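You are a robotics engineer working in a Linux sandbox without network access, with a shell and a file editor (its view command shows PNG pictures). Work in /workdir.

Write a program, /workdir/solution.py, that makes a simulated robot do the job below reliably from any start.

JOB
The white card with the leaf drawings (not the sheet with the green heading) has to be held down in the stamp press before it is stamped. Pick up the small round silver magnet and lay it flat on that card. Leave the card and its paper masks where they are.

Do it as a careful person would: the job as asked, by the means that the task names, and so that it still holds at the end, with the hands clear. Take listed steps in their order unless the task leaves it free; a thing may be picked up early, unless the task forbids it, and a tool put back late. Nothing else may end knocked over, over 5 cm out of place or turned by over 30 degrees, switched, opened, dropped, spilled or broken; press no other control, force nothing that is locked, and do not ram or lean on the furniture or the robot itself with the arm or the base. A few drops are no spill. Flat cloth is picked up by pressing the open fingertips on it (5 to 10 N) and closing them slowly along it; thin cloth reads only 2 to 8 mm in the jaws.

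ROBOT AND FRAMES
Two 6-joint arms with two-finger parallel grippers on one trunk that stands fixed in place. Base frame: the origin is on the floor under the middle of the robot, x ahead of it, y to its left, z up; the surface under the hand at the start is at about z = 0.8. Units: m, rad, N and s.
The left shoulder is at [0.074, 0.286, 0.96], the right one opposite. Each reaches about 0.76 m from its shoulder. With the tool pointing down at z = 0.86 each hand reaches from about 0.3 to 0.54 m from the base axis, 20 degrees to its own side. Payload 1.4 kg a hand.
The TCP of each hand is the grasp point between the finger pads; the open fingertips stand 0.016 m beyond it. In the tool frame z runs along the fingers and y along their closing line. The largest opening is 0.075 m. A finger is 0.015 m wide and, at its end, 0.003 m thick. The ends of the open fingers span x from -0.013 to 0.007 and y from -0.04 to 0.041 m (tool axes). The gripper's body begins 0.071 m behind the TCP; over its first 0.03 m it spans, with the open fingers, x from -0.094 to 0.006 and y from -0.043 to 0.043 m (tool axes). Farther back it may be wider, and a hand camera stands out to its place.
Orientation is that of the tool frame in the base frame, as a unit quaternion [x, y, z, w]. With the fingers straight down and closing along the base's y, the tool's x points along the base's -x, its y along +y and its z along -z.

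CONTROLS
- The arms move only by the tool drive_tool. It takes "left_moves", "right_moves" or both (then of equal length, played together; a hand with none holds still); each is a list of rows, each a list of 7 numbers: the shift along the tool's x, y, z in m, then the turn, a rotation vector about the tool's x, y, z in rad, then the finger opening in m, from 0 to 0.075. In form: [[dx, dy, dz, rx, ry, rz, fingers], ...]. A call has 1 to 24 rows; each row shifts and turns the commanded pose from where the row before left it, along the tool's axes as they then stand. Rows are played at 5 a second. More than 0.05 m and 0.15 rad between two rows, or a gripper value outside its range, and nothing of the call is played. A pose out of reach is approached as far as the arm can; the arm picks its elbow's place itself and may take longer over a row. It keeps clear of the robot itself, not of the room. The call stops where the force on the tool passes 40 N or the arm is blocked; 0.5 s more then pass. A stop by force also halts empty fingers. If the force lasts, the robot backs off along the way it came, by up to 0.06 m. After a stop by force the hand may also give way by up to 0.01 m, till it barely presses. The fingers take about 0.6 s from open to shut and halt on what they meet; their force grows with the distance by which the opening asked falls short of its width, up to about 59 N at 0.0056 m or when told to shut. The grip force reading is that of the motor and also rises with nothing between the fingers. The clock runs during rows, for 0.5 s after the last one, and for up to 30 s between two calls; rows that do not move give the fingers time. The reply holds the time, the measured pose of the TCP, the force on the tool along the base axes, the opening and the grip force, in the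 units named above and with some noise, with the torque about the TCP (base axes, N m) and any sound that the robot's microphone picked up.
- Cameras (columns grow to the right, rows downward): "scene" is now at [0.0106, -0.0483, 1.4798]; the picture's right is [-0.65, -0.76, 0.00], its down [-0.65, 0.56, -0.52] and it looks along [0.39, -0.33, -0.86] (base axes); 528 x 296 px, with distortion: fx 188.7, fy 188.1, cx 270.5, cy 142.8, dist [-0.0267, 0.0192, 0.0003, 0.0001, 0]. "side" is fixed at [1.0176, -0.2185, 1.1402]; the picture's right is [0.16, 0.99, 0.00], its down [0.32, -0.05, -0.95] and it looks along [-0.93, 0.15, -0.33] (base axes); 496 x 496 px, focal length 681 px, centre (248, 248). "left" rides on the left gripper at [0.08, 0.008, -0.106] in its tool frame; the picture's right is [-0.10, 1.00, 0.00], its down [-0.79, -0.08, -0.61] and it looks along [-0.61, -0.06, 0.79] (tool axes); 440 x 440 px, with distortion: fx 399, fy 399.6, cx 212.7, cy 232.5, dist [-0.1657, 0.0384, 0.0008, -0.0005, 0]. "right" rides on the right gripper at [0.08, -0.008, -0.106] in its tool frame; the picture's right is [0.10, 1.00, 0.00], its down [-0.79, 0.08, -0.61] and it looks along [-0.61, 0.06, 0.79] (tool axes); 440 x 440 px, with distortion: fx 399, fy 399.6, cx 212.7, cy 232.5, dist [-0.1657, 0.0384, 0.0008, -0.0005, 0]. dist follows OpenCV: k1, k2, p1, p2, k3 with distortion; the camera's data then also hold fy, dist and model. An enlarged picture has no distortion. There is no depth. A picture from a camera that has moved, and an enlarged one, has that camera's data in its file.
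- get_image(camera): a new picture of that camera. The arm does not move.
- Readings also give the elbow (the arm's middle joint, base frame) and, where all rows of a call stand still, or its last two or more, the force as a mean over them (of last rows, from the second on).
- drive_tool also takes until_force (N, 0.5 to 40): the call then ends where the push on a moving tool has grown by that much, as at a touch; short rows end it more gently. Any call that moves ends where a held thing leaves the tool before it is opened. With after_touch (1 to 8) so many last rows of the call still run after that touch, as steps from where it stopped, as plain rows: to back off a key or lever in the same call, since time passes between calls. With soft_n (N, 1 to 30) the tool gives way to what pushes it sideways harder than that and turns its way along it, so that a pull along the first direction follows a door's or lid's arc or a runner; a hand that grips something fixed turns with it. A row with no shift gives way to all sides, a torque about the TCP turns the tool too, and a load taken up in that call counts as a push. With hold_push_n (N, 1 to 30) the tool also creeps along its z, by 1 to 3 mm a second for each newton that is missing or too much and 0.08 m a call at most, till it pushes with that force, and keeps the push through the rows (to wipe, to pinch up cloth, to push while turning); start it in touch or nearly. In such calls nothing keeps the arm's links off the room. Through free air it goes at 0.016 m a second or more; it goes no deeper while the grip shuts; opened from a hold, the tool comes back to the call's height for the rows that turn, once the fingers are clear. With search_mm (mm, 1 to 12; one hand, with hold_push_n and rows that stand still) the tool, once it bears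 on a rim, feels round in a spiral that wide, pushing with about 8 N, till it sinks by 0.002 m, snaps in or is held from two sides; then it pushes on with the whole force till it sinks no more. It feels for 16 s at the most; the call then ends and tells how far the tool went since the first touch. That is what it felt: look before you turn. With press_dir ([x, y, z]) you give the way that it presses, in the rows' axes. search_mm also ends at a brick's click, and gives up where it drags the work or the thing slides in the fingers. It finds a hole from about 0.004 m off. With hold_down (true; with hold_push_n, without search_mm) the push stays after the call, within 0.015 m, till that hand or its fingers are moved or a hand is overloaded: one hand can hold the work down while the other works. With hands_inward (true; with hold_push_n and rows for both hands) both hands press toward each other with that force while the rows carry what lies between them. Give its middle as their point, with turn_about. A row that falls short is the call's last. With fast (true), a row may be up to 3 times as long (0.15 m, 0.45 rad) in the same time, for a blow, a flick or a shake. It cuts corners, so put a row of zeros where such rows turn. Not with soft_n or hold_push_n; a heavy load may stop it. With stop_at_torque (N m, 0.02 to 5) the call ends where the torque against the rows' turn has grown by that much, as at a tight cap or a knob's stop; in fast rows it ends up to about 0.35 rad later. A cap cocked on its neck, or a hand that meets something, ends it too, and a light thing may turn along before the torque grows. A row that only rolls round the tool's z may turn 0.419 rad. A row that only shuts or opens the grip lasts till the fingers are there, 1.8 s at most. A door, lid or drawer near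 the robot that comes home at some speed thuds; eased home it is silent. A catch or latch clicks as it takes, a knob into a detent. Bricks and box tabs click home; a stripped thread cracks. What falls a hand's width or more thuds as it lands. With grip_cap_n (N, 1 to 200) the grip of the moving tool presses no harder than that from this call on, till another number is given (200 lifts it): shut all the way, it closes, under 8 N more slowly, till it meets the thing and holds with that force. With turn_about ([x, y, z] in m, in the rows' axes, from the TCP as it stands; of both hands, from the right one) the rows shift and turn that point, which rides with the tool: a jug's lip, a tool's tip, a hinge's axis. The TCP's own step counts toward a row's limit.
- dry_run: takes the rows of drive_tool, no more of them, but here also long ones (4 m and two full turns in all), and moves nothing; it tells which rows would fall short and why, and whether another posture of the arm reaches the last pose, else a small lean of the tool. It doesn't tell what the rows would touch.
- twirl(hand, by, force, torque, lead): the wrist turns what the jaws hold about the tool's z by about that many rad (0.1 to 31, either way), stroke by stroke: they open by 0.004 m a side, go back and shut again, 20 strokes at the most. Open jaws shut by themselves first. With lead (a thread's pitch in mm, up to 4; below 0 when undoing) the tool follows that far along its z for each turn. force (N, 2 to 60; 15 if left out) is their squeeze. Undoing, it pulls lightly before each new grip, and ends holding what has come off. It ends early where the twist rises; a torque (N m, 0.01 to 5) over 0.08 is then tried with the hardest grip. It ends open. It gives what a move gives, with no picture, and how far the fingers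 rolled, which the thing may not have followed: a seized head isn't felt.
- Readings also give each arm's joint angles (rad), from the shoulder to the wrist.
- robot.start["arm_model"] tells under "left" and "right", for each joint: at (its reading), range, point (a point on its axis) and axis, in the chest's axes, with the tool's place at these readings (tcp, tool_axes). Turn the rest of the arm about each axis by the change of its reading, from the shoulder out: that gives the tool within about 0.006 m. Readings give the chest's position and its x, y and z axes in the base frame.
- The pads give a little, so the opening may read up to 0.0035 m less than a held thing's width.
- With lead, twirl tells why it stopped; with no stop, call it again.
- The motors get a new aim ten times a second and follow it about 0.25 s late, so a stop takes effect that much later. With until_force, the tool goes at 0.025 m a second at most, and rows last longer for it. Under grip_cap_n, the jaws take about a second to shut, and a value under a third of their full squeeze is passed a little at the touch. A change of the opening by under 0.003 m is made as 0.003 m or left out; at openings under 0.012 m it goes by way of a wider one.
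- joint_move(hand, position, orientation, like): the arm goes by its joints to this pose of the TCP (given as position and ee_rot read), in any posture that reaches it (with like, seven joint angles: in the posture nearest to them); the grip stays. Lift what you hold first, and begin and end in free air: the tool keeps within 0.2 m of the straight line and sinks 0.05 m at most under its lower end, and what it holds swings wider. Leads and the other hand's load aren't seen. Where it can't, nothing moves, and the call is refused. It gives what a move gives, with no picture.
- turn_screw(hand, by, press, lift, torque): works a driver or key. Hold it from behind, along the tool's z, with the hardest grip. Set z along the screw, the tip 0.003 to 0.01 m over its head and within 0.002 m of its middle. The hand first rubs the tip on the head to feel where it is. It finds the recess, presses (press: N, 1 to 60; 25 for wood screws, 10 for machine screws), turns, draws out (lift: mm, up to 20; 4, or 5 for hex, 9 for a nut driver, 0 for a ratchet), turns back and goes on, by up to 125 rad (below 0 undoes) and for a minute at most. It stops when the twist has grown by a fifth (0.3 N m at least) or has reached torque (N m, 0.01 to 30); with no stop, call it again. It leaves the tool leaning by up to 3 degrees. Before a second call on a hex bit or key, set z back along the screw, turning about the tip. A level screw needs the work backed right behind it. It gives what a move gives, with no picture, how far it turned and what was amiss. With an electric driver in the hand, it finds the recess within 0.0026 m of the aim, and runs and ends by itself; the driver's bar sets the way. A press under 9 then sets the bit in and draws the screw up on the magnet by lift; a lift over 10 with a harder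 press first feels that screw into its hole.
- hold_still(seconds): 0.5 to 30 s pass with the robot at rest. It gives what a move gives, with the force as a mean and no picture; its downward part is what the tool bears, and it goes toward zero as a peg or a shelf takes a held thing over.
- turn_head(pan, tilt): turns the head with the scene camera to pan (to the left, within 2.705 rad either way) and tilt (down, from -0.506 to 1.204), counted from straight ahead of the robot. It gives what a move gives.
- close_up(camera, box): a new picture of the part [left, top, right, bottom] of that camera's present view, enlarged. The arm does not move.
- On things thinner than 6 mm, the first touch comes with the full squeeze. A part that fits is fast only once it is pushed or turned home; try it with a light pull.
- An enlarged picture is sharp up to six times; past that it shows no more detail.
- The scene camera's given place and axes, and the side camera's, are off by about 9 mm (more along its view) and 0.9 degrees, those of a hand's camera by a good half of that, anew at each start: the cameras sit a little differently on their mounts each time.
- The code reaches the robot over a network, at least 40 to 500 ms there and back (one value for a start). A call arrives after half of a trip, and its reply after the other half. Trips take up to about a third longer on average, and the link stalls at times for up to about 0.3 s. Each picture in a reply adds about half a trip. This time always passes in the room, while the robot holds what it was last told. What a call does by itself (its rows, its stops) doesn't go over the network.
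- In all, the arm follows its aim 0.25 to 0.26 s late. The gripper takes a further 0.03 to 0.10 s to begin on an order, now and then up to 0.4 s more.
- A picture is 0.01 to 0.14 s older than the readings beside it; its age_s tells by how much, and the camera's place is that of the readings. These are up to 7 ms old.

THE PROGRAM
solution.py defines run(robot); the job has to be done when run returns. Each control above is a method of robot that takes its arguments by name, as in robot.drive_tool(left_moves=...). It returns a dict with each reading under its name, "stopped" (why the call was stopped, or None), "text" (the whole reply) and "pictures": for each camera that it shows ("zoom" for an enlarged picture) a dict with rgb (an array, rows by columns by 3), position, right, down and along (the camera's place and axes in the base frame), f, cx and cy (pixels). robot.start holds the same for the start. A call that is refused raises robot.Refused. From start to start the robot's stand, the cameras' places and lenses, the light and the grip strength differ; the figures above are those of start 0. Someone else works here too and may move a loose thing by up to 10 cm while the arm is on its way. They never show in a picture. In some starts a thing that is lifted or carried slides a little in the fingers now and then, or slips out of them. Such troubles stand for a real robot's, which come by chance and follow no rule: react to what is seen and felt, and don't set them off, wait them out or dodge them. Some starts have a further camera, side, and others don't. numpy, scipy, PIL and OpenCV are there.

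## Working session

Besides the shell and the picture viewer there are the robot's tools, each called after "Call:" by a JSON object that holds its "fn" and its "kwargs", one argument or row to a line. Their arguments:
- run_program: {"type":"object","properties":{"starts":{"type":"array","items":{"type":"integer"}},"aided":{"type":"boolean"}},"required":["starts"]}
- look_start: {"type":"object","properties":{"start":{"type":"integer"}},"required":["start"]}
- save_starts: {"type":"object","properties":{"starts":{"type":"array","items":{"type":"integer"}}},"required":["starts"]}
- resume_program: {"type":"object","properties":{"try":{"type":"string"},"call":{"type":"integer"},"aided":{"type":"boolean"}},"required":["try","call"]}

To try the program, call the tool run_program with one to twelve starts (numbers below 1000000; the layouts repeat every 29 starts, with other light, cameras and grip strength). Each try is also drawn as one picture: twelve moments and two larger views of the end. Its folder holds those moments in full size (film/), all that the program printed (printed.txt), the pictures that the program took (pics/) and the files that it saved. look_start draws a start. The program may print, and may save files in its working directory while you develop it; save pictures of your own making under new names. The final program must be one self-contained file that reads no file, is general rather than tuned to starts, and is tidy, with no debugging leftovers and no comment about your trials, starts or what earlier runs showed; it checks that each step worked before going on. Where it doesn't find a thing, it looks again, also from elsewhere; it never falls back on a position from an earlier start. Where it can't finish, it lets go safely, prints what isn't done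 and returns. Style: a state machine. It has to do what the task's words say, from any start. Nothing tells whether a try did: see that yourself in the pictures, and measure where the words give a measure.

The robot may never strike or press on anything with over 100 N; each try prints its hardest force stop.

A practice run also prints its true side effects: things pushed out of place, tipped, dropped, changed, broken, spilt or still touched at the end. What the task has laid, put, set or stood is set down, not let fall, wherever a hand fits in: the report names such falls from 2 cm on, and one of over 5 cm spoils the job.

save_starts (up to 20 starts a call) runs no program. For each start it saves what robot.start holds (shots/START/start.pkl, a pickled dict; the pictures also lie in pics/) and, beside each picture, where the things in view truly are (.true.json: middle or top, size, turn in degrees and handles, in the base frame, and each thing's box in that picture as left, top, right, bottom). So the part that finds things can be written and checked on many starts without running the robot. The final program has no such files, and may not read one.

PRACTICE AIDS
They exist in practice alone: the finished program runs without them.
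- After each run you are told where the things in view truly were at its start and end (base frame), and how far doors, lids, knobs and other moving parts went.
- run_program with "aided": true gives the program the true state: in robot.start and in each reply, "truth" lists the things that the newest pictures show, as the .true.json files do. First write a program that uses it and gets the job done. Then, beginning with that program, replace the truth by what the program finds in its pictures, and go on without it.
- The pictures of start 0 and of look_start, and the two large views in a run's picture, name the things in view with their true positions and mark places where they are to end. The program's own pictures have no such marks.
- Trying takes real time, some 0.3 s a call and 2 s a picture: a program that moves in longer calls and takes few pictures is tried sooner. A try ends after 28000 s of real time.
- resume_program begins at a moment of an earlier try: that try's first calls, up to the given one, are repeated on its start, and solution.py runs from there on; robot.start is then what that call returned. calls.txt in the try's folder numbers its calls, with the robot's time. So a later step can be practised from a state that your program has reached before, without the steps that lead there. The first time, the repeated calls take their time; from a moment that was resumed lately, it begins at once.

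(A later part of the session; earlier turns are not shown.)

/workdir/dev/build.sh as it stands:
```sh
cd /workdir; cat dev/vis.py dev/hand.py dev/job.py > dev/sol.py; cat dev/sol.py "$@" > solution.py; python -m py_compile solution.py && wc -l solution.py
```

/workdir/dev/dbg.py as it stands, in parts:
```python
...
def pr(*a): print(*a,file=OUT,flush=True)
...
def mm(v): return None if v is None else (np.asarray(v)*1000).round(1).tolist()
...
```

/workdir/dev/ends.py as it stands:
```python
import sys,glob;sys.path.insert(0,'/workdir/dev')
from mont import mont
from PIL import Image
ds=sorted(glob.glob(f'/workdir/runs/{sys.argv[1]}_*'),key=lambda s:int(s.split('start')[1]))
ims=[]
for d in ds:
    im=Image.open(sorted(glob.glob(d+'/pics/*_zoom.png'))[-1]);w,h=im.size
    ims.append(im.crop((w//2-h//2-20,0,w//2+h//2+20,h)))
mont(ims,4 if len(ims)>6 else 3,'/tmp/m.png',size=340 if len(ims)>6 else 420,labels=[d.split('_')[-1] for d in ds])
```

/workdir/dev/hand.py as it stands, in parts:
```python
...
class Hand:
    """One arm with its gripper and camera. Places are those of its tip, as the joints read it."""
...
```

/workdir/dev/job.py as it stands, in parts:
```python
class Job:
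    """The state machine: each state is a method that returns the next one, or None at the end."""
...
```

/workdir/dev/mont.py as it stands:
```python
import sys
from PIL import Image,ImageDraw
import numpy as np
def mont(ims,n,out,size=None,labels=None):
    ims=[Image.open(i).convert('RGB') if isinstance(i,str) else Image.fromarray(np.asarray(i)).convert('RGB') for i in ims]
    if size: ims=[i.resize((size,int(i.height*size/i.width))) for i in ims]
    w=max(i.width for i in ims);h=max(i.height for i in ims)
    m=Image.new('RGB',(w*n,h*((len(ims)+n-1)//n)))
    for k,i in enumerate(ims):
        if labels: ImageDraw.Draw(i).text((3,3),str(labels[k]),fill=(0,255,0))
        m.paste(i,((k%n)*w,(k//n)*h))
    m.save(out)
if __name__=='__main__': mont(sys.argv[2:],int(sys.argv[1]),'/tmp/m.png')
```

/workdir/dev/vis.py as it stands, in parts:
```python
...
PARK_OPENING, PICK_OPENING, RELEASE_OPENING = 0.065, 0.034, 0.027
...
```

Call:
{"fn": "run_program", "kwargs": {
  "starts": [58,101,202,303,404,505,606,707,808,909,1010,1160]
}}

```text
start 58: the program ran to its end; ended at 104 s after 58 calls; force stops 0; side effects: none; picture: runs/028_start58/film.png
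truly, at the start (base frame, m): round magnet middle [0.55, -0.05, 0.803], turned -90.0 degrees; leaf card middle [0.43, -0.165, 0.809], turned -90.0 degrees; big acorn mask middle [0.376, -0.141, 0.808], turned -90.0 degrees; round acorn mask middle [0.409, -0.171, 0.808], turned -90.0 degrees; slim acorn mask middle [0.399, -0.152, 0.808], turned -90.0 degrees; beech leaf mask middle [0.429, -0.194, 0.809], turned -90.0 degrees; stamp press middle [0.43, -0.172, 0.808], turned -90.0 degrees; birch leaf mask middle [0.443, -0.155, 0.809], turned -90.0 degrees; maple leaf mask middle [0.474, -0.186, 0.809], turned -90.0 degrees; clear press lid middle [0.43, -0.332, 0.811], turned to 180.6 degrees (shut 0.0, open 180.0); small acorn mask middle [0.662, -0.183, 0.802], turned -115.0 degrees; scrap dish middle [0.525, -0.515, 0.815], turned -90.0 degrees; rust card base middle [0.565, 0.225, 0.8], turned -93.0 degrees; black craft mat middle [0.713, -0.163, 0.801], turned -90.0 degrees
truly, at the end (base frame, m): round magnet middle [0.411, -0.135, 0.81], turned -92.0 degrees; leaf card middle [0.43, -0.165, 0.809], turned -90.0 degrees; clear press lid middle [0.43, -0.332, 0.811], turned to 180.6 degrees (shut 0.0, open 180.0); scrap dish middle [0.525, -0.515, 0.815], turned -90.0 degrees; white card offcut middle [0.525, 0.525, 0.8], turned -111.0 degrees; beech leaf mask middle [0.429, -0.194, 0.809], turned -90.0 degrees; round acorn mask middle [0.408, -0.171, 0.808], turned -90.0 degrees; bent tweezers middle [0.577, -0.367, 0.81], turned 7.0 degrees; tweezers leg middle [0.573, -0.361, 0.807], turned to -0.0 degrees (shut 0.0, open 4.0); slim acorn mask middle [0.399, -0.152, 0.808], turned -90.0 degrees; scoring board middle [0.58, 0.405, 0.805], turned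 -90.0 degrees; stamp press middle [0.43, -0.173, 0.808], turned -90.0 degrees; big acorn mask middle [0.376, -0.141, 0.808], turned -90.0 degrees; brown card offcut middle [0.55, 0.565, 0.8], turned -76.0 degrees; maple leaf mask middle [0.474, -0.186, 0.809], turned -90.0 degrees; birch leaf mask middle [0.443, -0.156, 0.809], turned -90.0 degrees
truly, parts that move: clear press lid turns from 0 (shut) to 180 (open) degrees: 180.6 at the start, 180.6 to 180.6 on the way, 180.6 at the end; embossing folder flap turns from 0 (shut) to 108 (open) degrees: -0 at the start, -0 to -0 on the way, -0 at the end; embosser platform slides from 0 (shut) to 220 (open) mm: 0 at the start, 0 to 0 on the way, 0 at the end; tweezers leg turns from 0 (shut) to 4 (open) degrees: -0 at the start, -0 to -0 on the way, -0 at the end
Done: the magnet lies flat on the leaf card.

start 101: the program ran to its end; ended at 96 s after 60 calls; force stops 0; side effects: none; picture: runs/028_start101/film.png
truly, at the start (base frame, m): round magnet middle [0.55, 0.05, 0.803], turned -90.0 degrees; leaf card middle [0.43, -0.065, 0.809], turned -90.0 degrees; big acorn mask middle [0.376, -0.041, 0.808], turned -90.0 degrees; slim acorn mask middle [0.399, -0.052, 0.808], turned -90.0 degrees; round acorn mask middle [0.409, -0.071, 0.808], turned -90.0 degrees; beech leaf mask middle [0.429, -0.094, 0.809], turned -90.0 degrees; clear press lid middle [0.43, -0.232, 0.811], turned to 180.6 degrees (shut 0.0, open 180.0); stamp press middle [0.43, -0.072, 0.808], turned -90.0 degrees; birch leaf mask middle [0.443, -0.055, 0.809], turned -90.0 degrees; maple leaf mask middle [0.474, -0.086, 0.809], turned -90.0 degrees; rust card base middle [0.565, 0.325, 0.8], turned -93.0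 degrees; bent tweezers middle [0.577, -0.267, 0.81], turned 7.0 degrees; tweezers leg middle [0.573, -0.261, 0.807], turned to -0.0 degrees (shut 0.0, open 4.0); scrap dish middle [0.525, -0.415, 0.815], turned -90.0 degrees; woodgrain stamp middle [0.62, -0.318, 0.804], turned -87.0 degrees; bone folder middle [0.576, 0.412, 0.803], turned -2.0 degrees
truly, at the end (base frame, m): round magnet middle [0.411, -0.031, 0.81], turned -109.0 degrees; leaf card middle [0.43, -0.066, 0.809], turned -90.0 degrees; clear press lid middle [0.43, -0.233, 0.811], turned to 180.6 degrees (shut 0.0, open 180.0); scrap dish middle [0.525, -0.415, 0.815], turned -90.0 degrees; rust card base middle [0.565, 0.325, 0.8], turned -93.0 degrees; bone folder middle [0.576, 0.412, 0.803], turned -2.0 degrees; scoring board middle [0.58, 0.505, 0.805], turned -90.0 degrees; bent tweezers middle [0.577, -0.267, 0.81], turned 7.0 degrees; white card offcut middle [0.525, 0.625, 0.8], turned -111.0 degrees; tweezers leg middle [0.573, -0.261, 0.807], turned to -0.0 degrees (shut 0.0, open 4.0); woodgrain stamp middle [0.62, -0.318, 0.804], turned -87.0 degrees; beech leaf mask middle [0.429, -0.095, 0.809], turned -90.0 degrees; brown card offcut middle [0.55, 0.665, 0.8], turned -76.0 degrees; round acorn mask middle [0.409, -0.072, 0.808], turned -90.0 degrees; stamp press middle [0.43, -0.074, 0.808], turned -90.0 degrees; maple leaf mask middle [0.474, -0.086, 0.809], turned -90.0 degrees
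truly, parts that move: clear press lid turns from 0 (shut) to 180 (open) degrees: 180.6 at the start, 180.6 to 180.6 on the way, 180.6 at the end; tweezers leg turns from 0 (shut) to 4 (open) degrees: -0 at the start, -0 to -0 on the way, -0 at the end
Done: the magnet lies flat on the leaf card.

start 202: the program ran to its end; ended at 93 s after 65 calls; force stops 0; side effects: none; picture: runs/028_start202/film.png
truly, at the start (base frame, m): round magnet middle [0.55, 0.05, 0.803], turned -90.0 degrees; leaf card middle [0.43, -0.065, 0.809], turned -90.0 degrees; big acorn mask middle [0.376, -0.041, 0.808], turned -90.0 degrees; round acorn mask middle [0.409, -0.071, 0.808], turned -90.0 degrees; slim acorn mask middle [0.399, -0.052, 0.808], turned -90.0 degrees; beech leaf mask middle [0.429, -0.094, 0.809], turned -90.0 degrees; stamp press middle [0.43, -0.072, 0.808], turned -90.0 degrees; birch leaf mask middle [0.443, -0.055, 0.809], turned -90.0 degrees; clear press lid middle [0.43, -0.232, 0.811], turned to 180.6 degrees (shut 0.0, open 180.0); maple leaf mask middle [0.474, -0.086, 0.809], turned -90.0 degrees; bent tweezers middle [0.577, -0.267, 0.81], turned 7.0 degrees; rust card base middle [0.565, 0.325, 0.8], turned -93.0 degrees; scrap dish middle [0.525, -0.415, 0.815], turned -90.0 degrees; woodgrain stamp middle [0.62, -0.318, 0.804], turned -87.0 degrees; bone folder middle [0.576, 0.412, 0.803], turned -2.0 degrees; black craft mat middle [0.713, -0.063, 0.801], turned -90.0 degrees
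truly, at the end (base frame, m): round magnet middle [0.411, -0.03, 0.81], turned -107.0 degrees; leaf card middle [0.43, -0.065, 0.808], turned -90.0 degrees; clear press lid middle [0.43, -0.231, 0.811], turned to 180.6 degrees (shut 0.0, open 180.0); scrap dish middle [0.525, -0.415, 0.815], turned -90.0 degrees; rust card base middle [0.565, 0.325, 0.8], turned -93.0 degrees; bone folder middle [0.576, 0.412, 0.803], turned -2.0 degrees; scoring board middle [0.58, 0.505, 0.805], turned -90.0 degrees; white card offcut middle [0.525, 0.625, 0.8], turned -111.0 degrees; tweezers leg middle [0.573, -0.261, 0.807], turned to -0.0 degrees (shut 0.0, open 4.0); woodgrain stamp middle [0.62, -0.318, 0.804], turned -87.0 degrees; beech leaf mask middle [0.429, -0.094, 0.809], turned -90.0 degrees; brown card offcut middle [0.55, 0.665, 0.8], turned -76.0 degrees; round acorn mask middle [0.408, -0.071, 0.808], turned -90.0 degrees; stamp press middle [0.43, -0.072, 0.808], turned -90.0 degrees; maple leaf mask middle [0.474, -0.085, 0.809], turned -90.0 degrees; slim acorn mask middle [0.398, -0.052, 0.808], turned -90.0 degrees
truly, parts that move: clear press lid turns from 0 (shut) to 180 (open) degrees: 180.6 at the start, 180.6 to 180.6 on the way, 180.6 at the end; tweezers leg turns from 0 (shut) to 4 (open) degrees: -0 at the start, -0 to -0 on the way, -0 at the end
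Done: the magnet lies flat on the leaf card.

start 303: the program ran to its end; ended at 90 s after 56 calls; force stops 0; side effects: none; picture: runs/028_start303/film.png
truly, at the start (base frame, m): round magnet middle [0.55, 0.05, 0.803], turned -90.0 degrees; leaf card middle [0.43, -0.065, 0.809], turned -90.0 degrees; big acorn mask middle [0.376, -0.041, 0.808], turned -90.0 degrees; round acorn mask middle [0.409, -0.071, 0.808], turned -90.0 degrees; slim acorn mask middle [0.399, -0.052, 0.808], turned -90.0 degrees; beech leaf mask middle [0.429, -0.094, 0.809], turned -90.0 degrees; clear press lid middle [0.43, -0.232, 0.811], turned to 180.6 degrees (shut 0.0, open 180.0); stamp press middle [0.43, -0.072, 0.808], turned -90.0 degrees; birch leaf mask middle [0.443, -0.055, 0.809], turned -90.0 degrees; maple leaf mask middle [0.474, -0.086, 0.809], turned -90.0 degrees; rust card base middle [0.565, 0.325, 0.8], turned -93.0 degrees; scrap dish middle [0.525, -0.415, 0.815], turned -90.0 degrees; bone folder middle [0.576, 0.412, 0.803], turned -2.0 degrees
truly, at the end (base frame, m): round magnet middle [0.406, -0.028, 0.81], turned -107.0 degrees; leaf card middle [0.43, -0.065, 0.809], turned -90.0 degrees; scrap dish middle [0.525, -0.415, 0.815], turned -90.0 degrees; clear press lid middle [0.43, -0.232, 0.811], turned to 180.6 degrees (shut 0.0, open 180.0); rust card base middle [0.565, 0.325, 0.8], turned -93.0 degrees; bone folder middle [0.576, 0.412, 0.803], turned -2.0 degrees; scoring board middle [0.58, 0.505, 0.805], turned -90.0 degrees; white card offcut middle [0.525, 0.625, 0.8], turned -111.0 degrees; bent tweezers middle [0.577, -0.267, 0.81], turned 7.0 degrees; tweezers leg middle [0.573, -0.261, 0.807],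 turned to -0.0 degrees (shut 0.0, open 4.0); woodgrain stamp middle [0.62, -0.318, 0.804], turned -87.0 degrees; beech leaf mask middle [0.429, -0.094, 0.809], turned -90.0 degrees; brown card offcut middle [0.55, 0.665, 0.8], turned -76.0 degrees; round acorn mask middle [0.409, -0.071, 0.808], turned -90.0 degrees; stamp press middle [0.43, -0.072, 0.808], turned -90.0 degrees; maple leaf mask middle [0.474, -0.085, 0.809], turned -90.0 degrees
truly, parts that move: clear press lid turns from 0 (shut) to 180 (open) degrees: 180.6 at the start, 180.6 to 180.6 on the way, 180.6 at the end; tweezers leg turns from 0 (shut) to 4 (open) degrees: -0 at the start, -0 to -0 on the way, -0 at the end
Done: the magnet lies flat on the leaf card.

start 404: the program ran to its end; ended at 95 s after 56 calls; force stops 0; side effects: none; picture: runs/028_start404/film.png
truly, at the start (base frame, m): round magnet middle [0.55, 0.05, 0.803], turned -90.0 degrees; leaf card middle [0.43, -0.065, 0.809], turned -90.0 degrees; big acorn mask middle [0.376, -0.041, 0.808], turned -90.0 degrees; round acorn mask middle [0.409, -0.071, 0.808], turned -90.0 degrees; slim acorn mask middle [0.399, -0.052, 0.808], turned -90.0 degrees; beech leaf mask middle [0.429, -0.094, 0.809], turned -90.0 degrees; stamp press middle [0.43, -0.072, 0.808], turned -90.0 degrees; birch leaf mask middle [0.443, -0.055, 0.809], turned -90.0 degrees; clear press lid middle [0.43, -0.232, 0.811], turned to 180.6 degrees (shut 0.0, open 180.0); maple leaf mask middle [0.474, -0.086, 0.809], turned -90.0 degrees; rust card base middle [0.565, 0.325, 0.8], turned -93.0 degrees; scrap dish middle [0.525, -0.415, 0.815], turned -90.0 degrees; woodgrain stamp middle [0.62, -0.318, 0.804],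 turned -87.0 degrees; bone folder middle [0.576, 0.412, 0.803], turned -2.0 degrees; black craft mat middle [0.713, -0.063, 0.801], turned -90.0 degrees
truly, at the end (base frame, m): round magnet middle [0.413, -0.03, 0.81], turned -106.0 degrees; leaf card middle [0.431, -0.064, 0.809], turned -90.0 degrees; clear press lid middle [0.43, -0.231, 0.811], turned to 180.6 degrees (shut 0.0, open 180.0); scrap dish middle [0.525, -0.415, 0.815], turned -90.0 degrees; rust card base middle [0.565, 0.325, 0.8], turned -93.0 degrees; bone folder middle [0.576, 0.412, 0.803], turned -2.0 degrees; scoring board middle [0.58, 0.505, 0.805], turned -90.0 degrees; white card offcut middle [0.525, 0.625, 0.8], turned -111.0 degrees; bent tweezers middle [0.577, -0.267, 0.81], turned 7.0 degrees; tweezers leg middle [0.573, -0.261, 0.807], turned to -0.0 degrees (shut 0.0, open 4.0); woodgrain stamp middle [0.62, -0.318, 0.804], turned -87.0 degrees; beech leaf mask middle [0.43, -0.093, 0.809], turned -90.0 degrees; brown card offcut middle [0.55, 0.665, 0.8], turned -76.0 degrees; round acorn mask middle [0.41, -0.07, 0.808], turned -90.0 degrees; stamp press middle [0.431, -0.072, 0.808], turned -90.0 degrees; maple leaf mask middle [0.475, -0.085, 0.809], turned -90.0 degrees
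truly, parts that move: clear press lid turns from 0 (shut) to 180 (open) degrees: 180.6 at the start, 180.6 to 180.6 on the way, 180.6 at the end; tweezers leg turns from 0 (shut) to 4 (open) degrees: -0 at the start, -0 to -0 on the way, -0 at the end
Done: the magnet lies flat on the leaf card.

start 505: the program ran to its end; ended at 99 s after 58 calls; force stops 0; side effects: none; picture: runs/028_start505/film.png
truly, at the start (base frame, m): round magnet middle [0.55, 0.05, 0.803], turned -90.0 degrees; leaf card middle [0.43, -0.065, 0.809], turned -90.0 degrees; big acorn mask middle [0.376, -0.041, 0.808], turned -90.0 degrees; round acorn mask middle [0.409, -0.071, 0.808], turned -90.0 degrees; slim acorn mask middle [0.399, -0.052, 0.808], turned -90.0 degrees; beech leaf mask middle [0.429, -0.094, 0.809], turned -90.0 degrees; clear press lid middle [0.43, -0.232, 0.811], turned to 180.6 degrees (shut 0.0, open 180.0); stamp press middle [0.43, -0.072, 0.808], turned -90.0 degrees; birch leaf mask middle [0.443, -0.055, 0.809], turned -90.0 degrees; maple leaf mask middle [0.474, -0.086, 0.809], turned -90.0 degrees; bent tweezers middle [0.577, -0.267, 0.81], turned 7.0 degrees; tweezers leg middle [0.573, -0.261, 0.807], turned to -0.0 degrees (shut 0.0, open 4.0); scrap dish middle [0.525, -0.415, 0.815], turned -90.0 degrees; rust card base middle [0.565, 0.325, 0.8], turned -93.0 degrees
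truly, at the end (base frame, m): round magnet middle [0.413, -0.031, 0.81], turned -105.0 degrees; leaf card middle [0.429, -0.062, 0.808], turned -90.0 degrees; clear press lid middle [0.429, -0.229, 0.811], turned to 180.6 degrees (shut 0.0, open 180.0); scrap dish middle [0.525, -0.415, 0.815], turned -90.0 degrees; bone folder middle [0.576, 0.412, 0.803], turned -2.0 degrees; rust card base middle [0.565, 0.325, 0.8], turned -93.0 degrees; scoring board middle [0.58, 0.505, 0.805], turned -90.0 degrees; white card offcut middle [0.525, 0.625, 0.8], turned -111.0 degrees; bent tweezers middle [0.577, -0.268, 0.81], turned 7.0 degrees; tweezers leg middle [0.573, -0.261, 0.808], turned to -0.0 degrees (shut 0.0, open 4.0); woodgrain stamp middle [0.62, -0.318, 0.804], turned -87.0 degrees; brown card offcut middle [0.55, 0.665, 0.8], turned -76.0 degrees; beech leaf mask middle [0.428, -0.091, 0.809], turned -90.0 degrees; round acorn mask middle [0.408, -0.068, 0.808], turned -90.0 degrees; stamp press middle [0.429, -0.069, 0.808], turned -90.0 degrees; maple leaf mask middle [0.473, -0.083, 0.809], turned -90.0 degrees
truly, parts that move: clear press lid turns from 0 (shut) to 180 (open) degrees: 180.6 at the start, 180.6 to 180.6 on the way, 180.6 at the end; tweezers leg turns from 0 (shut) to 4 (open) degrees: -0 at the start, -0 to -0 on the way, -0 at the end
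Done: the magnet lies flat on the leaf card.

start 606: the program ran to its end; ended at 113 s after 60 calls; force stops 0; side effects: none; picture: runs/028_start606/film.png
truly, at the start (base frame, m): round magnet middle [0.55, 0.05, 0.803], turned -90.0 degrees; leaf card middle [0.43, -0.065, 0.809], turned -90.0 degrees; big acorn mask middle [0.376, -0.041, 0.808], turned -90.0 degrees; round acorn mask middle [0.409, -0.071, 0.808], turned -90.0 degrees; slim acorn mask middle [0.399, -0.052, 0.808], turned -90.0 degrees; beech leaf mask middle [0.429, -0.094, 0.809], turned -90.0 degrees; clear press lid middle [0.43, -0.232, 0.811], turned to 180.6 degrees (shut 0.0, open 180.0); stamp press middle [0.43, -0.072, 0.808], turned -90.0 degrees; birch leaf mask middle [0.443, -0.055, 0.809], turned -90.0 degrees; maple leaf mask middle [0.474, -0.086, 0.809], turned -90.0 degrees; bent tweezers middle [0.577, -0.267, 0.81], turned 7.0 degrees; tweezers leg middle [0.573, -0.261, 0.807], turned to -0.0 degrees (shut 0.0, open 4.0); scrap dish middle [0.525, -0.415, 0.815], turned -90.0 degrees; woodgrain stamp middle [0.62, -0.318, 0.804], turned -87.0 degrees; rust card base middle [0.565, 0.325, 0.8], turned -93.0 degrees
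truly, at the end (base frame, m): round magnet middle [0.414, -0.03, 0.81], turned -107.0 degrees; leaf card middle [0.43, -0.067, 0.809], turned -90.0 degrees; clear press lid middle [0.43, -0.233, 0.811], turned to 180.6 degrees (shut 0.0, open 180.0); scrap dish middle [0.525, -0.415, 0.815], turned -90.0 degrees; rust card base middle [0.565, 0.325, 0.8], turned -93.0 degrees; bone folder middle [0.576, 0.412, 0.803], turned -2.0 degrees; scoring board middle [0.58, 0.505, 0.805], turned -90.0 degrees; white card offcut middle [0.525, 0.625, 0.8], turned -111.0 degrees; bent tweezers middle [0.577, -0.267, 0.81], turned 7.0 degrees; tweezers leg middle [0.573, -0.261, 0.807], turned to -0.0 degrees (shut 0.0, open 4.0); woodgrain stamp middle [0.62, -0.318, 0.804], turned -87.0 degrees; beech leaf mask middle [0.43, -0.096, 0.809], turned -90.0 degrees; brown card offcut middle [0.55, 0.665, 0.8], turned -76.0 degrees; round acorn mask middle [0.409, -0.073, 0.808], turned -90.0 degrees; stamp press middle [0.43, -0.074, 0.808], turned -90.0 degrees; maple leaf mask middle [0.474, -0.087, 0.809], turned -90.0 degrees
truly, parts that move: clear press lid turns from 0 (shut) to 180 (open) degrees: 180.6 at the start, 180.6 to 180.6 on the way, 180.6 at the end; tweezers leg turns from 0 (shut) to 4 (open) degrees: -0 at the start, -0 to -0 on the way, -0 at the end
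Done: the magnet lies flat on the leaf card.

start 707: the program ran to its end; ended at 86 s after 60 calls; force stops 0; side effects: none; picture: runs/028_start707/film.png
truly, at the start (base frame, m): round magnet middle [0.55, 0.1, 0.803], turned -90.0 degrees; leaf card middle [0.43, -0.015, 0.809], turned -90.0 degrees; big acorn mask middle [0.376, 0.009, 0.808], turned -90.0 degrees; slim acorn mask middle [0.399, -0.002, 0.808], turned -90.0 degrees; round acorn mask middle [0.409, -0.021, 0.808], turned -90.0 degrees; beech leaf mask middle [0.429, -0.044, 0.809], turned -90.0 degrees; stamp press middle [0.43, -0.022, 0.808], turned -90.0 degrees; birch leaf mask middle [0.443, -0.005, 0.809], turned -90.0 degrees; clear press lid middle [0.43, -0.182, 0.811], turned to 180.6 degrees (shut 0.0, open 180.0); maple leaf mask middle [0.474, -0.036, 0.809], turned -90.0 degrees; rust card base middle [0.565, 0.375, 0.8], turned -93.0 degrees; bent tweezers middle [0.577, -0.217, 0.81], turned 7.0 degrees; tweezers leg middle [0.573, -0.211, 0.807], turned to -0.0 degrees (shut 0.0, open 4.0); bone folder middle [0.576, 0.462, 0.803], turned -2.0 degrees; scrap dish middle [0.525, -0.365, 0.815], turned -90.0 degrees
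truly, at the end (base frame, m): round magnet middle [0.412, 0.021, 0.81], turned -106.0 degrees; leaf card middle [0.431, -0.016, 0.809], turned -90.0 degrees; scrap dish middle [0.525, -0.365, 0.815], turned -90.0 degrees; clear press lid middle [0.431, -0.184, 0.811], turned to 180.6 degrees (shut 0.0, open 180.0); rust card base middle [0.565, 0.375, 0.8], turned -93.0 degrees; bone folder middle [0.576, 0.462, 0.803], turned -2.0 degrees; scoring board middle [0.58, 0.555, 0.805], turned -90.0 degrees; bent tweezers middle [0.577, -0.217, 0.81], turned 7.0 degrees; white card offcut middle [0.525, 0.675, 0.8], turned -111.0 degrees; tweezers leg middle [0.573, -0.211, 0.807], turned to -0.0 degrees (shut 0.0, open 4.0); woodgrain stamp middle [0.62, -0.268, 0.804], turned -87.0 degrees; brown card offcut middle [0.55, 0.715, 0.8], turned -76.0 degrees; beech leaf mask middle [0.43, -0.045, 0.809], turned -90.0 degrees; round acorn mask middle [0.409, -0.022, 0.808], turned -90.0 degrees; maple leaf mask middle [0.475, -0.037, 0.809], turned -90.0 degrees; stamp press middle [0.431, -0.024, 0.808], turned -90.0 degrees
truly, parts that move: clear press lid turns from 0 (shut) to 180 (open) degrees: 180.6 at the start, 180.6 to 180.6 on the way, 180.6 at the end; tweezers leg turns from 0 (shut) to 4 (open) degrees: -0 at the start, -0 to -0 on the way, -0 at the end
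Done: the magnet lies flat on the leaf card.

start 808: the program ran to its end; ended at 79 s after 56 calls; force stops 0; side effects: none; picture: runs/028_start808/film.png
truly, at the start (base frame, m): round magnet middle [0.55, 0.05, 0.803], turned -90.0 degrees; leaf card middle [0.43, -0.065, 0.809], turned -90.0 degrees; big acorn mask middle [0.376, -0.041, 0.808], turned -90.0 degrees; round acorn mask middle [0.409, -0.071, 0.808], turned -90.0 degrees; slim acorn mask middle [0.399, -0.052, 0.808], turned -90.0 degrees; beech leaf mask middle [0.429, -0.094, 0.809], turned -90.0 degrees; stamp press middle [0.43, -0.072, 0.808], turned -90.0 degrees; clear press lid middle [0.43, -0.232, 0.811], turned to 180.6 degrees (shut 0.0, open 180.0); birch leaf mask middle [0.443, -0.055, 0.809], turned -90.0 degrees; maple leaf mask middle [0.474, -0.086, 0.809], turned -90.0 degrees; rust card base middle [0.565, 0.325, 0.8], turned -93.0 degrees; scrap dish middle [0.525, -0.415, 0.815], turned -90.0 degrees; woodgrain stamp middle [0.62, -0.318, 0.804], turned -87.0 degrees; bone folder middle [0.576, 0.412, 0.803], turned -2.0 degrees; black craft mat middle [0.713, -0.063, 0.801], turned -90.0 degrees
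truly, at the end (base frame, m): round magnet middle [0.405, -0.029, 0.81], turned -107.0 degrees; leaf card middle [0.432, -0.067, 0.809], turned -90.0 degrees; clear press lid middle [0.431, -0.233, 0.811], turned to 180.6 degrees (shut 0.0, open 180.0); scrap dish middle [0.525, -0.415, 0.815], turned -90.0 degrees; rust card base middle [0.565, 0.325, 0.8], turned -93.0 degrees; bone folder middle [0.576, 0.412, 0.803], turned -2.0 degrees; scoring board middle [0.58, 0.505, 0.805], turned -90.0 degrees; white card offcut middle [0.525, 0.625, 0.8], turned -111.0 degrees; tweezers leg middle [0.573, -0.261, 0.807], turned to -0.0 degrees (shut 0.0, open 4.0); woodgrain stamp middle [0.62, -0.318, 0.804], turned -87.0 degrees; beech leaf mask middle [0.431, -0.096, 0.809], turned -90.0 degrees; brown card offcut middle [0.55, 0.665, 0.8], turned -76.0 degrees; round acorn mask middle [0.41, -0.073, 0.808], turned -90.0 degrees; stamp press middle [0.431, -0.074, 0.808], turned -90.0 degrees; maple leaf mask middle [0.475, -0.087, 0.809], turned -90.0 degrees; slim acorn mask middle [0.4, -0.054, 0.808], turned -90.0 degrees
truly, parts that move: clear press lid turns from 0 (shut) to 180 (open) degrees: 180.6 at the start, 180.6 to 180.6 on the way, 180.6 at the end; tweezers leg turns from 0 (shut) to 4 (open) degrees: -0 at the start, -0 to -0 on the way, -0 at the end
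Done: the magnet lies flat on the leaf card.

start 909: the program ran to its end; ended at 99 s after 59 calls; force stops 0; side effects: none; picture: runs/028_start909/film.png
truly, at the start (base frame, m): round magnet middle [0.55, 0.05, 0.803], turned -90.0 degrees; leaf card middle [0.43, -0.065, 0.809], turned -90.0 degrees; big acorn mask middle [0.376, -0.041, 0.808], turned -90.0 degrees; round acorn mask middle [0.409, -0.071, 0.808], turned -90.0 degrees; slim acorn mask middle [0.399, -0.052, 0.808], turned -90.0 degrees; beech leaf mask middle [0.429, -0.094, 0.809], turned -90.0 degrees; clear press lid middle [0.43, -0.232, 0.811], turned to 180.6 degrees (shut 0.0, open 180.0); stamp press middle [0.43, -0.072, 0.808], turned -90.0 degrees; birch leaf mask middle [0.443, -0.055, 0.809], turned -90.0 degrees; maple leaf mask middle [0.474, -0.086, 0.809], turned -90.0 degrees; tweezers leg middle [0.573, -0.261, 0.807], turned to -0.0 degrees (shut 0.0, open 4.0); rust card base middle [0.565, 0.325, 0.8], turned -93.0 degrees; scrap dish middle [0.525, -0.415, 0.815], turned -90.0 degrees; small acorn mask middle [0.662, -0.083, 0.802], turned -115.0 degrees; bone folder middle [0.576, 0.412, 0.803], turned -2.0 degrees
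truly, at the end (base frame, m): round magnet middle [0.411, -0.029, 0.81], turned -105.0 degrees; leaf card middle [0.43, -0.065, 0.809], turned -90.0 degrees; clear press lid middle [0.43, -0.232, 0.811], turned to 180.6 degrees (shut 0.0, open 180.0); scrap dish middle [0.525, -0.415, 0.815], turned -90.0 degrees; rust card base middle [0.565, 0.325, 0.8], turned -93.0 degrees; bone folder middle [0.576, 0.412, 0.803], turned -2.0 degrees; scoring board middle [0.58, 0.505, 0.805], turned -90.0 degrees; white card offcut middle [0.525, 0.625, 0.8], turned -111.0 degrees; bent tweezers middle [0.577, -0.267, 0.81], turned 7.0 degrees; tweezers leg middle [0.573, -0.261, 0.807], turned to -0.0 degrees (shut 0.0, open 4.0); woodgrain stamp middle [0.62, -0.318, 0.804], turned -87.0 degrees; beech leaf mask middle [0.429, -0.094, 0.809], turned -90.0 degrees; brown card offcut middle [0.55, 0.665, 0.8], turned -76.0 degrees; round acorn mask middle [0.409, -0.071, 0.808], turned -90.0 degrees; stamp press middle [0.43, -0.072, 0.808], turned -90.0 degrees; maple leaf mask middle [0.474, -0.085, 0.809], turned -90.0 degrees
truly, parts that move: clear press lid turns from 0 (shut) to 180 (open) degrees: 180.6 at the start, 180.6 to 180.6 on the way, 180.6 at the end; tweezers leg turns from 0 (shut) to 4 (open) degrees: -0 at the start, -0 to -0 on the way, -0 at the end
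Done: the magnet lies flat on the leaf card.

start 1010: the program ran to its end; ended at 84 s after 55 calls; force stops 0; side effects: none; picture: runs/028_start1010/film.png
truly, at the start (base frame, m): round magnet middle [0.55, 0.05, 0.803], turned -90.0 degrees; leaf card middle [0.43, -0.065, 0.809], turned -90.0 degrees; big acorn mask middle [0.376, -0.041, 0.808], turned -90.0 degrees; round acorn mask middle [0.409, -0.071, 0.808], turned -90.0 degrees; slim acorn mask middle [0.399, -0.052, 0.808], turned -90.0 degrees; beech leaf mask middle [0.429, -0.094, 0.809], turned -90.0 degrees; stamp press middle [0.43, -0.072, 0.808], turned -90.0 degrees; birch leaf mask middle [0.443, -0.055, 0.809], turned -90.0 degrees; clear press lid middle [0.43, -0.232, 0.811], turned to 180.6 degrees (shut 0.0, open 180.0); maple leaf mask middle [0.474, -0.086, 0.809], turned -90.0 degrees; bent tweezers middle [0.577, -0.267, 0.81], turned 7.0 degrees; rust card base middle [0.565, 0.325, 0.8], turned -93.0 degrees; scrap dish middle [0.525, -0.415, 0.815], turned -90.0 degrees; woodgrain stamp middle [0.62, -0.318, 0.804], turned -87.0 degrees; bone folder middle [0.576, 0.412, 0.803], turned -2.0 degrees; black craft mat middle [0.713, -0.063, 0.801], turned -90.0 degrees
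truly, at the end (base frame, m): round magnet middle [0.413, -0.03, 0.81], turned -106.0 degrees; leaf card middle [0.432, -0.067, 0.809], turned -90.0 degrees; clear press lid middle [0.43, -0.233, 0.811], turned to 180.6 degrees (shut 0.0, open 180.0); scrap dish middle [0.525, -0.415, 0.815], turned -90.0 degrees; rust card base middle [0.565, 0.325, 0.8], turned -93.0 degrees; bone folder middle [0.576, 0.412, 0.803], turned -2.0 degrees; scoring board middle [0.58, 0.505, 0.805], turned -90.0 degrees; white card offcut middle [0.525, 0.625, 0.8], turned -111.0 degrees; bent tweezers middle [0.577, -0.267, 0.81], turned 7.0 degrees; tweezers leg middle [0.573, -0.261, 0.807], turned to -0.0 degrees (shut 0.0, open 4.0); woodgrain stamp middle [0.62, -0.318, 0.804], turned -87.0 degrees; beech leaf mask middle [0.431, -0.096, 0.809], turned -90.0 degrees; brown card offcut middle [0.55, 0.665, 0.8], turned -76.0 degrees; round acorn mask middle [0.41, -0.073, 0.808], turned -90.0 degrees; stamp press middle [0.432, -0.074, 0.808], turned -90.0 degrees; maple leaf mask middle [0.476, -0.088, 0.809], turned -90.0 degrees
truly, parts that move: clear press lid turns from 0 (shut) to 180 (open) degrees: 180.6 at the start, 180.6 to 180.6 on the way, 180.6 at the end; tweezers leg turns from 0 (shut) to 4 (open) degrees: -0 at the start, -0 to -0 on the way, -0 at the end
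Done: the magnet lies flat on the leaf card.

start 1160: the program ran to its end; ended at 94 s after 60 calls; force stops 0; side effects: none; picture: runs/028_start1160/film.png
truly, at the start (base frame, m): round magnet middle [0.55, -0.05, 0.803], turned -90.0 degrees; leaf card middle [0.43, -0.165, 0.809], turned -90.0 degrees; big acorn mask middle [0.376, -0.141, 0.808], turned -90.0 degrees; slim acorn mask middle [0.399, -0.152, 0.808], turned -90.0 degrees; round acorn mask middle [0.409, -0.171, 0.808], turned -90.0 degrees; beech leaf mask middle [0.429, -0.194, 0.809], turned -90.0 degrees; stamp press middle [0.43, -0.172, 0.808], turned -90.0 degrees; birch leaf mask middle [0.443, -0.155, 0.809], turned -90.0 degrees; maple leaf mask middle [0.474, -0.186, 0.809], turned -90.0 degrees; clear press lid middle [0.43, -0.332, 0.811], turned to 180.6 degrees (shut 0.0, open 180.0); rust card base middle [0.565, 0.225, 0.8], turned -93.0 degrees; bone folder middle [0.576, 0.312, 0.803], turned -2.0 degrees
truly, at the end (base frame, m): round magnet middle [0.411, -0.134, 0.81], turned -92.0 degrees; leaf card middle [0.429, -0.166, 0.809], turned -89.0 degrees; clear press lid middle [0.429, -0.334, 0.811], turned to 180.6 degrees (shut 0.0, open 180.0); scrap dish middle [0.525, -0.515, 0.815], turned -90.0 degrees; white card offcut middle [0.525, 0.525, 0.8], turned -111.0 degrees; beech leaf mask middle [0.428, -0.195, 0.809], turned -89.0 degrees; round acorn mask middle [0.407, -0.172, 0.808], turned -89.0 degrees; bent tweezers middle [0.577, -0.367, 0.81], turned 7.0 degrees; slim acorn mask middle [0.397, -0.153, 0.808], turned -89.0 degrees; stamp press middle [0.428, -0.174, 0.808], turned -89.0 degrees; tweezers leg middle [0.573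, -0.361, 0.807], turned to -0.0 degrees (shut 0.0, open 4.0); big acorn mask middle [0.374, -0.142, 0.808], turned -89.0 degrees; scoring board middle [0.58, 0.405, 0.805], turned -90.0 degrees; maple leaf mask middle [0.473, -0.186, 0.809], turned -89.0 degrees; brown card offcut middle [0.55, 0.565, 0.8], turned -76.0 degrees; birch leaf mask middle [0.441, -0.156, 0.809], turned -89.0 degrees
truly, parts that move: clear press lid turns from 0 (shut) to 180 (open) degrees: 180.6 at the start, 180.6 to 180.6 on the way, 180.6 at the end; tweezers leg turns from 0 (shut) to 4 (open) degrees: -0 at the start, -0 to -0 on the way, -0 at the end
Done: the magnet lies flat on the leaf card.
```

```bash
cd /workdir && python dev/ends.py 028 && cmp solution.py dev/final_v3.py
```

```text
(no output)
```

View /tmp/m.png

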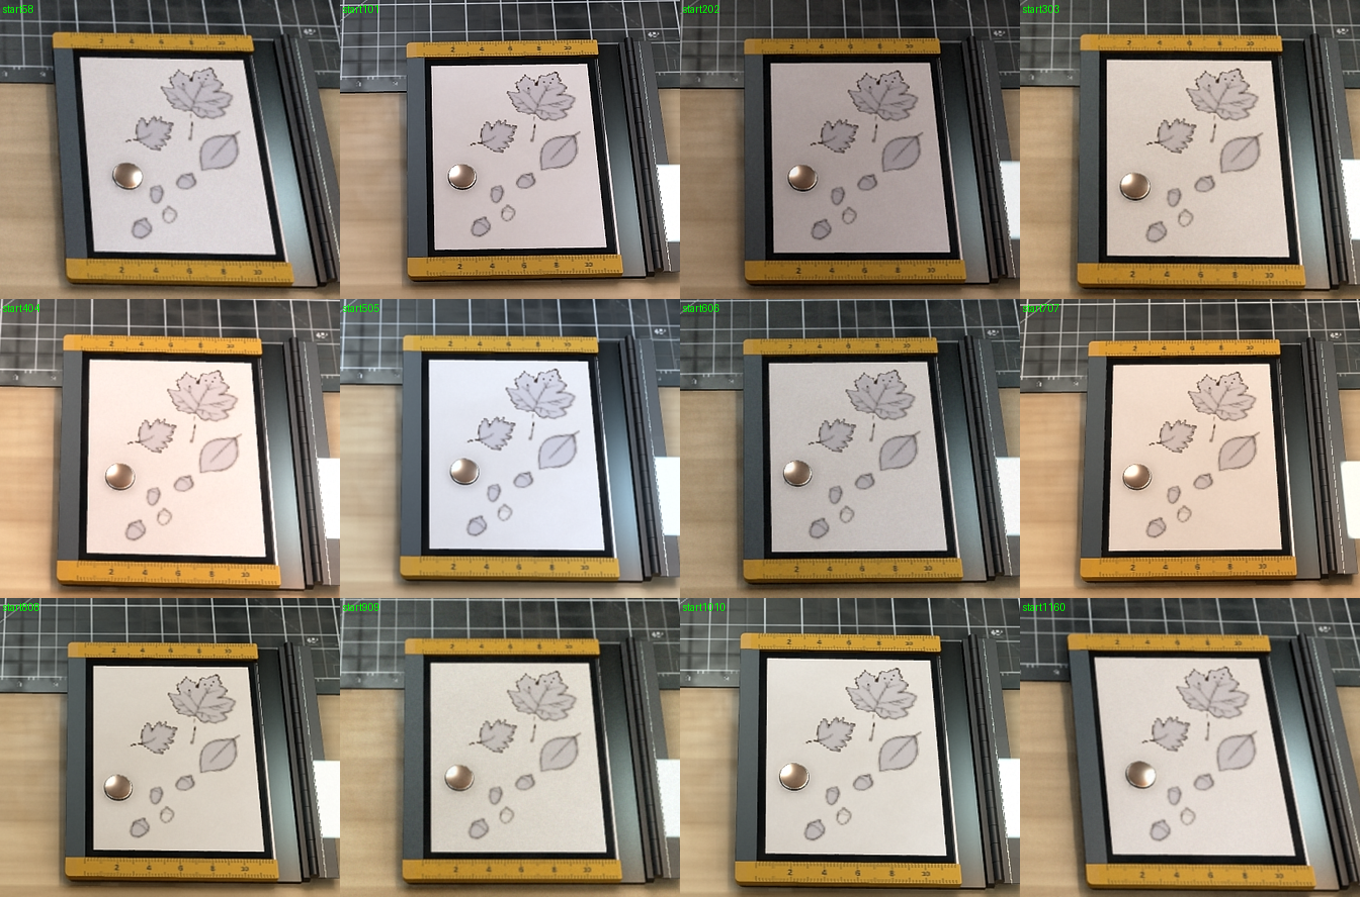

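Call:
{"fn": "run_program", "kwargs": {
  "starts": [21,24,35],
  "aided": true
}}

```text
start 21: the program ran to its end; ended at 99 s after 61 calls; force stops 0; side effects: none; picture: runs/029_start21/film.png
truly, at the start (base frame, m): round magnet middle [0.55, 0.05, 0.803], turned -90.0 degrees; leaf card middle [0.43, -0.065, 0.809], turned -90.0 degrees; big acorn mask middle [0.376, -0.041, 0.808], turned -90.0 degrees; round acorn mask middle [0.409, -0.071, 0.808], turned -90.0 degrees; slim acorn mask middle [0.399, -0.052, 0.808], turned -90.0 degrees; beech leaf mask middle [0.429, -0.094, 0.809], turned -90.0 degrees; stamp press middle [0.43, -0.072, 0.808], turned -90.0 degrees; clear press lid middle [0.43, -0.232, 0.811], turned to 180.6 degrees (shut 0.0, open 180.0); birch leaf mask middle [0.443, -0.055, 0.809], turned -90.0 degrees; maple leaf mask middle [0.474, -0.086, 0.809], turned -90.0 degrees; tweezers leg middle [0.573, -0.261, 0.807], turned to -0.0 degrees (shut 0.0, open 4.0); scrap dish middle [0.525, -0.415, 0.815], turned -90.0 degrees; rust card base middle [0.565, 0.325, 0.8], turned -93.0 degrees; woodgrain stamp middle [0.62, -0.318, 0.804], turned -87.0 degrees; bone folder middle [0.576, 0.412, 0.803], turned -2.0 degrees; black craft mat middle [0.713, -0.063, 0.801], turned -90.0 degrees
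truly, at the end (base frame, m): round magnet middle [0.409, -0.029, 0.81], turned -107.0 degrees; leaf card middle [0.428, -0.06, 0.808], turned -90.0 degrees; clear press lid middle [0.429, -0.228, 0.811], turned to 180.6 degrees (shut 0.0, open 180.0); scrap dish middle [0.525, -0.415, 0.815], turned -90.0 degrees; rust card base middle [0.565, 0.325, 0.8], turned -93.0 degrees; bone folder middle [0.576, 0.412, 0.803], turned -2.0 degrees; scoring board middle [0.58, 0.505, 0.805], turned -90.0 degrees; bent tweezers middle [0.577, -0.268, 0.81], turned 6.0 degrees; white card offcut middle [0.525, 0.625, 0.8], turned -111.0 degrees; tweezers leg middle [0.573, -0.261, 0.807], turned to -0.0 degrees (shut 0.0, open 4.0); woodgrain stamp middle [0.62, -0.318, 0.804], turned -87.0 degrees; beech leaf mask middle [0.428, -0.089, 0.809], turned -90.0 degrees; brown card offcut middle [0.55, 0.665, 0.8], turned -76.0 degrees; round acorn mask middle [0.407, -0.066, 0.808], turned -90.0 degrees; stamp press middle [0.429, -0.069, 0.808], turned -90.0 degrees; maple leaf mask middle [0.472, -0.08, 0.809], turned -90.0 degrees
truly, parts that move: clear press lid turns from 0 (shut) to 180 (open) degrees: 180.6 at the start, 180.6 to 180.6 on the way, 180.6 at the end; tweezers leg turns from 0 (shut) to 4 (open) degrees: -0 at the start, -0 to -0 on the way, -0 at the end
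Done: the magnet lies flat on the leaf card.

start 24: the program ran to its end; ended at 102 s after 60 calls; force stops 0; side effects: none; picture: runs/029_start24/film.png
truly, at the start (base frame, m): round magnet middle [0.55, 0.05, 0.803], turned -90.0 degrees; leaf card middle [0.43, -0.065, 0.809], turned -90.0 degrees; big acorn mask middle [0.376, -0.041, 0.808], turned -90.0 degrees; slim acorn mask middle [0.399, -0.052, 0.808], turned -90.0 degrees; round acorn mask middle [0.409, -0.071, 0.808], turned -90.0 degrees; beech leaf mask middle [0.429, -0.094, 0.809], turned -90.0 degrees; stamp press middle [0.43, -0.072, 0.808], turned -90.0 degrees; birch leaf mask middle [0.443, -0.055, 0.809], turned -90.0 degrees; maple leaf mask middle [0.474, -0.086, 0.809], turned -90.0 degrees; clear press lid middle [0.43, -0.232, 0.811], turned to 180.6 degrees (shut 0.0, open 180.0); rust card base middle [0.565, 0.325, 0.8], turned -93.0 degrees; bone folder middle [0.576, 0.412, 0.803], turned -2.0 degrees
truly, at the end (base frame, m): round magnet middle [0.412, -0.028, 0.81], turned -105.0 degrees; leaf card middle [0.43, -0.065, 0.809], turned -90.0 degrees; scrap dish middle [0.525, -0.415, 0.815], turned -90.0 degrees; clear press lid middle [0.43, -0.232, 0.811], turned to 180.6 degrees (shut 0.0, open 180.0); rust card base middle [0.565, 0.325, 0.8], turned -93.0 degrees; bone folder middle [0.576, 0.412, 0.803], turned -2.0 degrees; scoring board middle [0.58, 0.505, 0.805], turned -90.0 degrees; white card offcut middle [0.525, 0.625, 0.8], turned -111.0 degrees; bent tweezers middle [0.577, -0.268, 0.81], turned 7.0 degrees; tweezers leg middle [0.573, -0.261, 0.807], turned to -0.0 degrees (shut 0.0, open 4.0); woodgrain stamp middle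 [0.62, -0.318, 0.804], turned -87.0 degrees; brown card offcut middle [0.55, 0.665, 0.8], turned -76.0 degrees; beech leaf mask middle [0.429, -0.094, 0.809], turned -90.0 degrees; round acorn mask middle [0.409, -0.071, 0.808], turned -90.0 degrees; stamp press middle [0.43, -0.072, 0.808], turned -90.0 degrees; maple leaf mask middle [0.474, -0.085, 0.809], turned -90.0 degrees
truly, parts that move: clear press lid turns from 0 (shut) to 180 (open) degrees: 180.6 at the start, 180.6 to 180.6 on the way, 180.6 at the end; tweezers leg turns from 0 (shut) to 4 (open) degrees: -0 at the start, -0 to -0 on the way, -0 at the end
Done: the magnet lies flat on the leaf card.

start 35: the program ran to its end; ended at 84 s after 62 calls; force stops 0; side effects: none; picture: runs/029_start35/film.png
truly, at the start (base frame, m): round magnet middle [0.55, -0.05, 0.803], turned -90.0 degrees; leaf card middle [0.43, -0.165, 0.809], turned -90.0 degrees; round acorn mask middle [0.409, -0.171, 0.808], turned -90.0 degrees; big acorn mask middle [0.376, -0.141, 0.808], turned -90.0 degrees; slim acorn mask middle [0.399, -0.152, 0.808], turned -90.0 degrees; beech leaf mask middle [0.429, -0.194, 0.809], turned -90.0 degrees; stamp press middle [0.43, -0.172, 0.808], turned -90.0 degrees; clear press lid middle [0.43, -0.332, 0.811], turned to 180.6 degrees (shut 0.0, open 180.0); birch leaf mask middle [0.443, -0.155, 0.809], turned -90.0 degrees; maple leaf mask middle [0.474, -0.186, 0.809], turned -90.0 degrees; white card offcut middle [0.525, 0.525, 0.8], turned -111.0 degrees; scoring board middle [0.58, 0.405, 0.805], turned -90.0 degrees; brown card offcut middle [0.55, 0.565, 0.8], turned -76.0 degrees; bone folder middle [0.576, 0.312, 0.803], turned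 -2.0 degrees; rust card base middle [0.565, 0.225, 0.8], turned -93.0 degrees; scrap dish middle [0.525, -0.515, 0.815], turned -90.0 degrees
truly, at the end (base frame, m): round magnet middle [0.412, -0.134, 0.81], turned -91.0 degrees; leaf card middle [0.429, -0.166, 0.808], turned -90.0 degrees; clear press lid middle [0.43, -0.333, 0.811], turned to 180.6 degrees (shut 0.0, open 180.0); scrap dish middle [0.525, -0.515, 0.815], turned -90.0 degrees; beech leaf mask middle [0.429, -0.195, 0.809], turned -90.0 degrees; white card offcut middle [0.525, 0.525, 0.8], turned -111.0 degrees; round acorn mask middle [0.408, -0.172, 0.808], turned -90.0 degrees; slim acorn mask middle [0.398, -0.153, 0.808], turned -90.0 degrees; bent tweezers middle [0.577, -0.367, 0.81], turned 7.0 degrees; big acorn mask middle [0.375, -0.142, 0.808], turned -90.0 degrees; stamp press middle [0.429, -0.173, 0.808], turned -90.0 degrees; tweezers leg middle [0.573, -0.361, 0.807], turned to -0.0 degrees (shut 0.0, open 4.0); maple leaf mask middle [0.473, -0.186, 0.809], turned -90.0 degrees; scoring board middle [0.58, 0.405, 0.805], turned -90.0 degrees; birch leaf mask middle [0.442, -0.156, 0.809], turned -90.0 degrees; brown card offcut middle [0.55, 0.565, 0.8], turned -76.0 degrees
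truly, parts that move: clear press lid turns from 0 (shut) to 180 (open) degrees: 180.6 at the start, 180.6 to 180.6 on the way, 180.6 at the end; tweezers leg turns from 0 (shut) to 4 (open) degrees: -0 at the start, -0 to -0 on the way, -0 at the end
Done: the magnet lies flat on the leaf card.
```

```bash
cd /workdir && python dev/ends.py 029 && cmp solution.py dev/final_v3.py && for d in runs/028_* runs/029_*; do echo -n "$(basename $d):$(grep -c turn_head $d/calls.txt) "; done
```

```text
028_start101:2 028_start1010:2 028_start1160:2 028_start202:2 028_start303:2 028_start404:2 028_start505:2 028_start58:2 028_start606:2 028_start707:2 028_start808:2 028_start909:2 029_start21:2 029_start24:2 029_start35:2 
```

View /tmp/m.png

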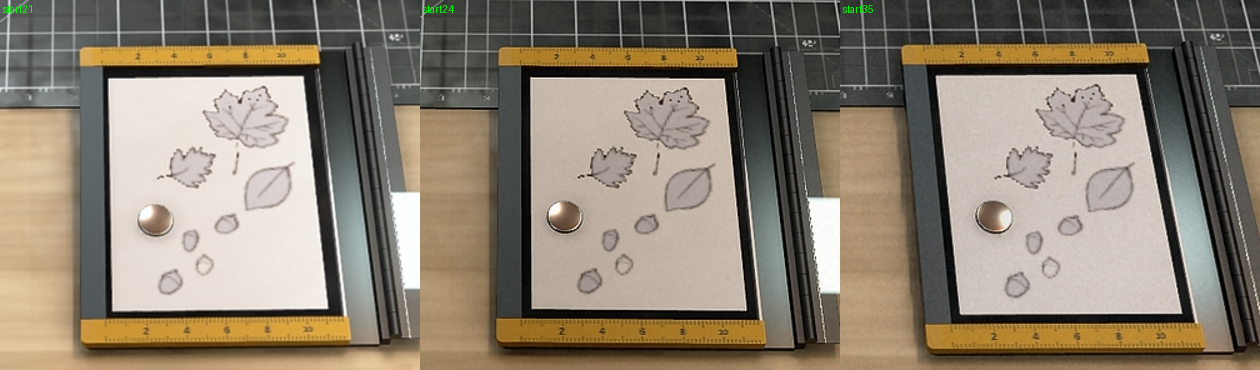

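```bash
cd /workdir && cmp solution.py dev/final_v3.py && mkdir -p dev/old4 && cp dev/vis.py dev/hand.py dev/job.py dev/old4/ && cat > dev/exp16.py <<'EOF'
# the card's true place after every move from the grasp on
_play=Hand.play;_grasp=Job.grasp;_on=[]
def grasp(job): _on.append(job);return _grasp(job)
def play(h,rows,**k):
    _play(h,rows,**k)
    if _on and h is _on[0].hand and h.opening!=PARK_OPENING:
        t={t['name']:t for t in h.robot._r.get_image(camera=h.side)['truth']}
        pr('WHERE',[mm(t[n]['centre']) for n in ('leaf card','round magnet') if n in t],'tip',mm(h.tip),'lag',mm(h.tip-h.aim),'gap',mm(h.gap),'f',h.support)
Hand.play=play;Job.grasp=grasp
EOF
bash dev/build.sh dev/dbg.py dev/exp16.py
```

```text
838 solution.py
```

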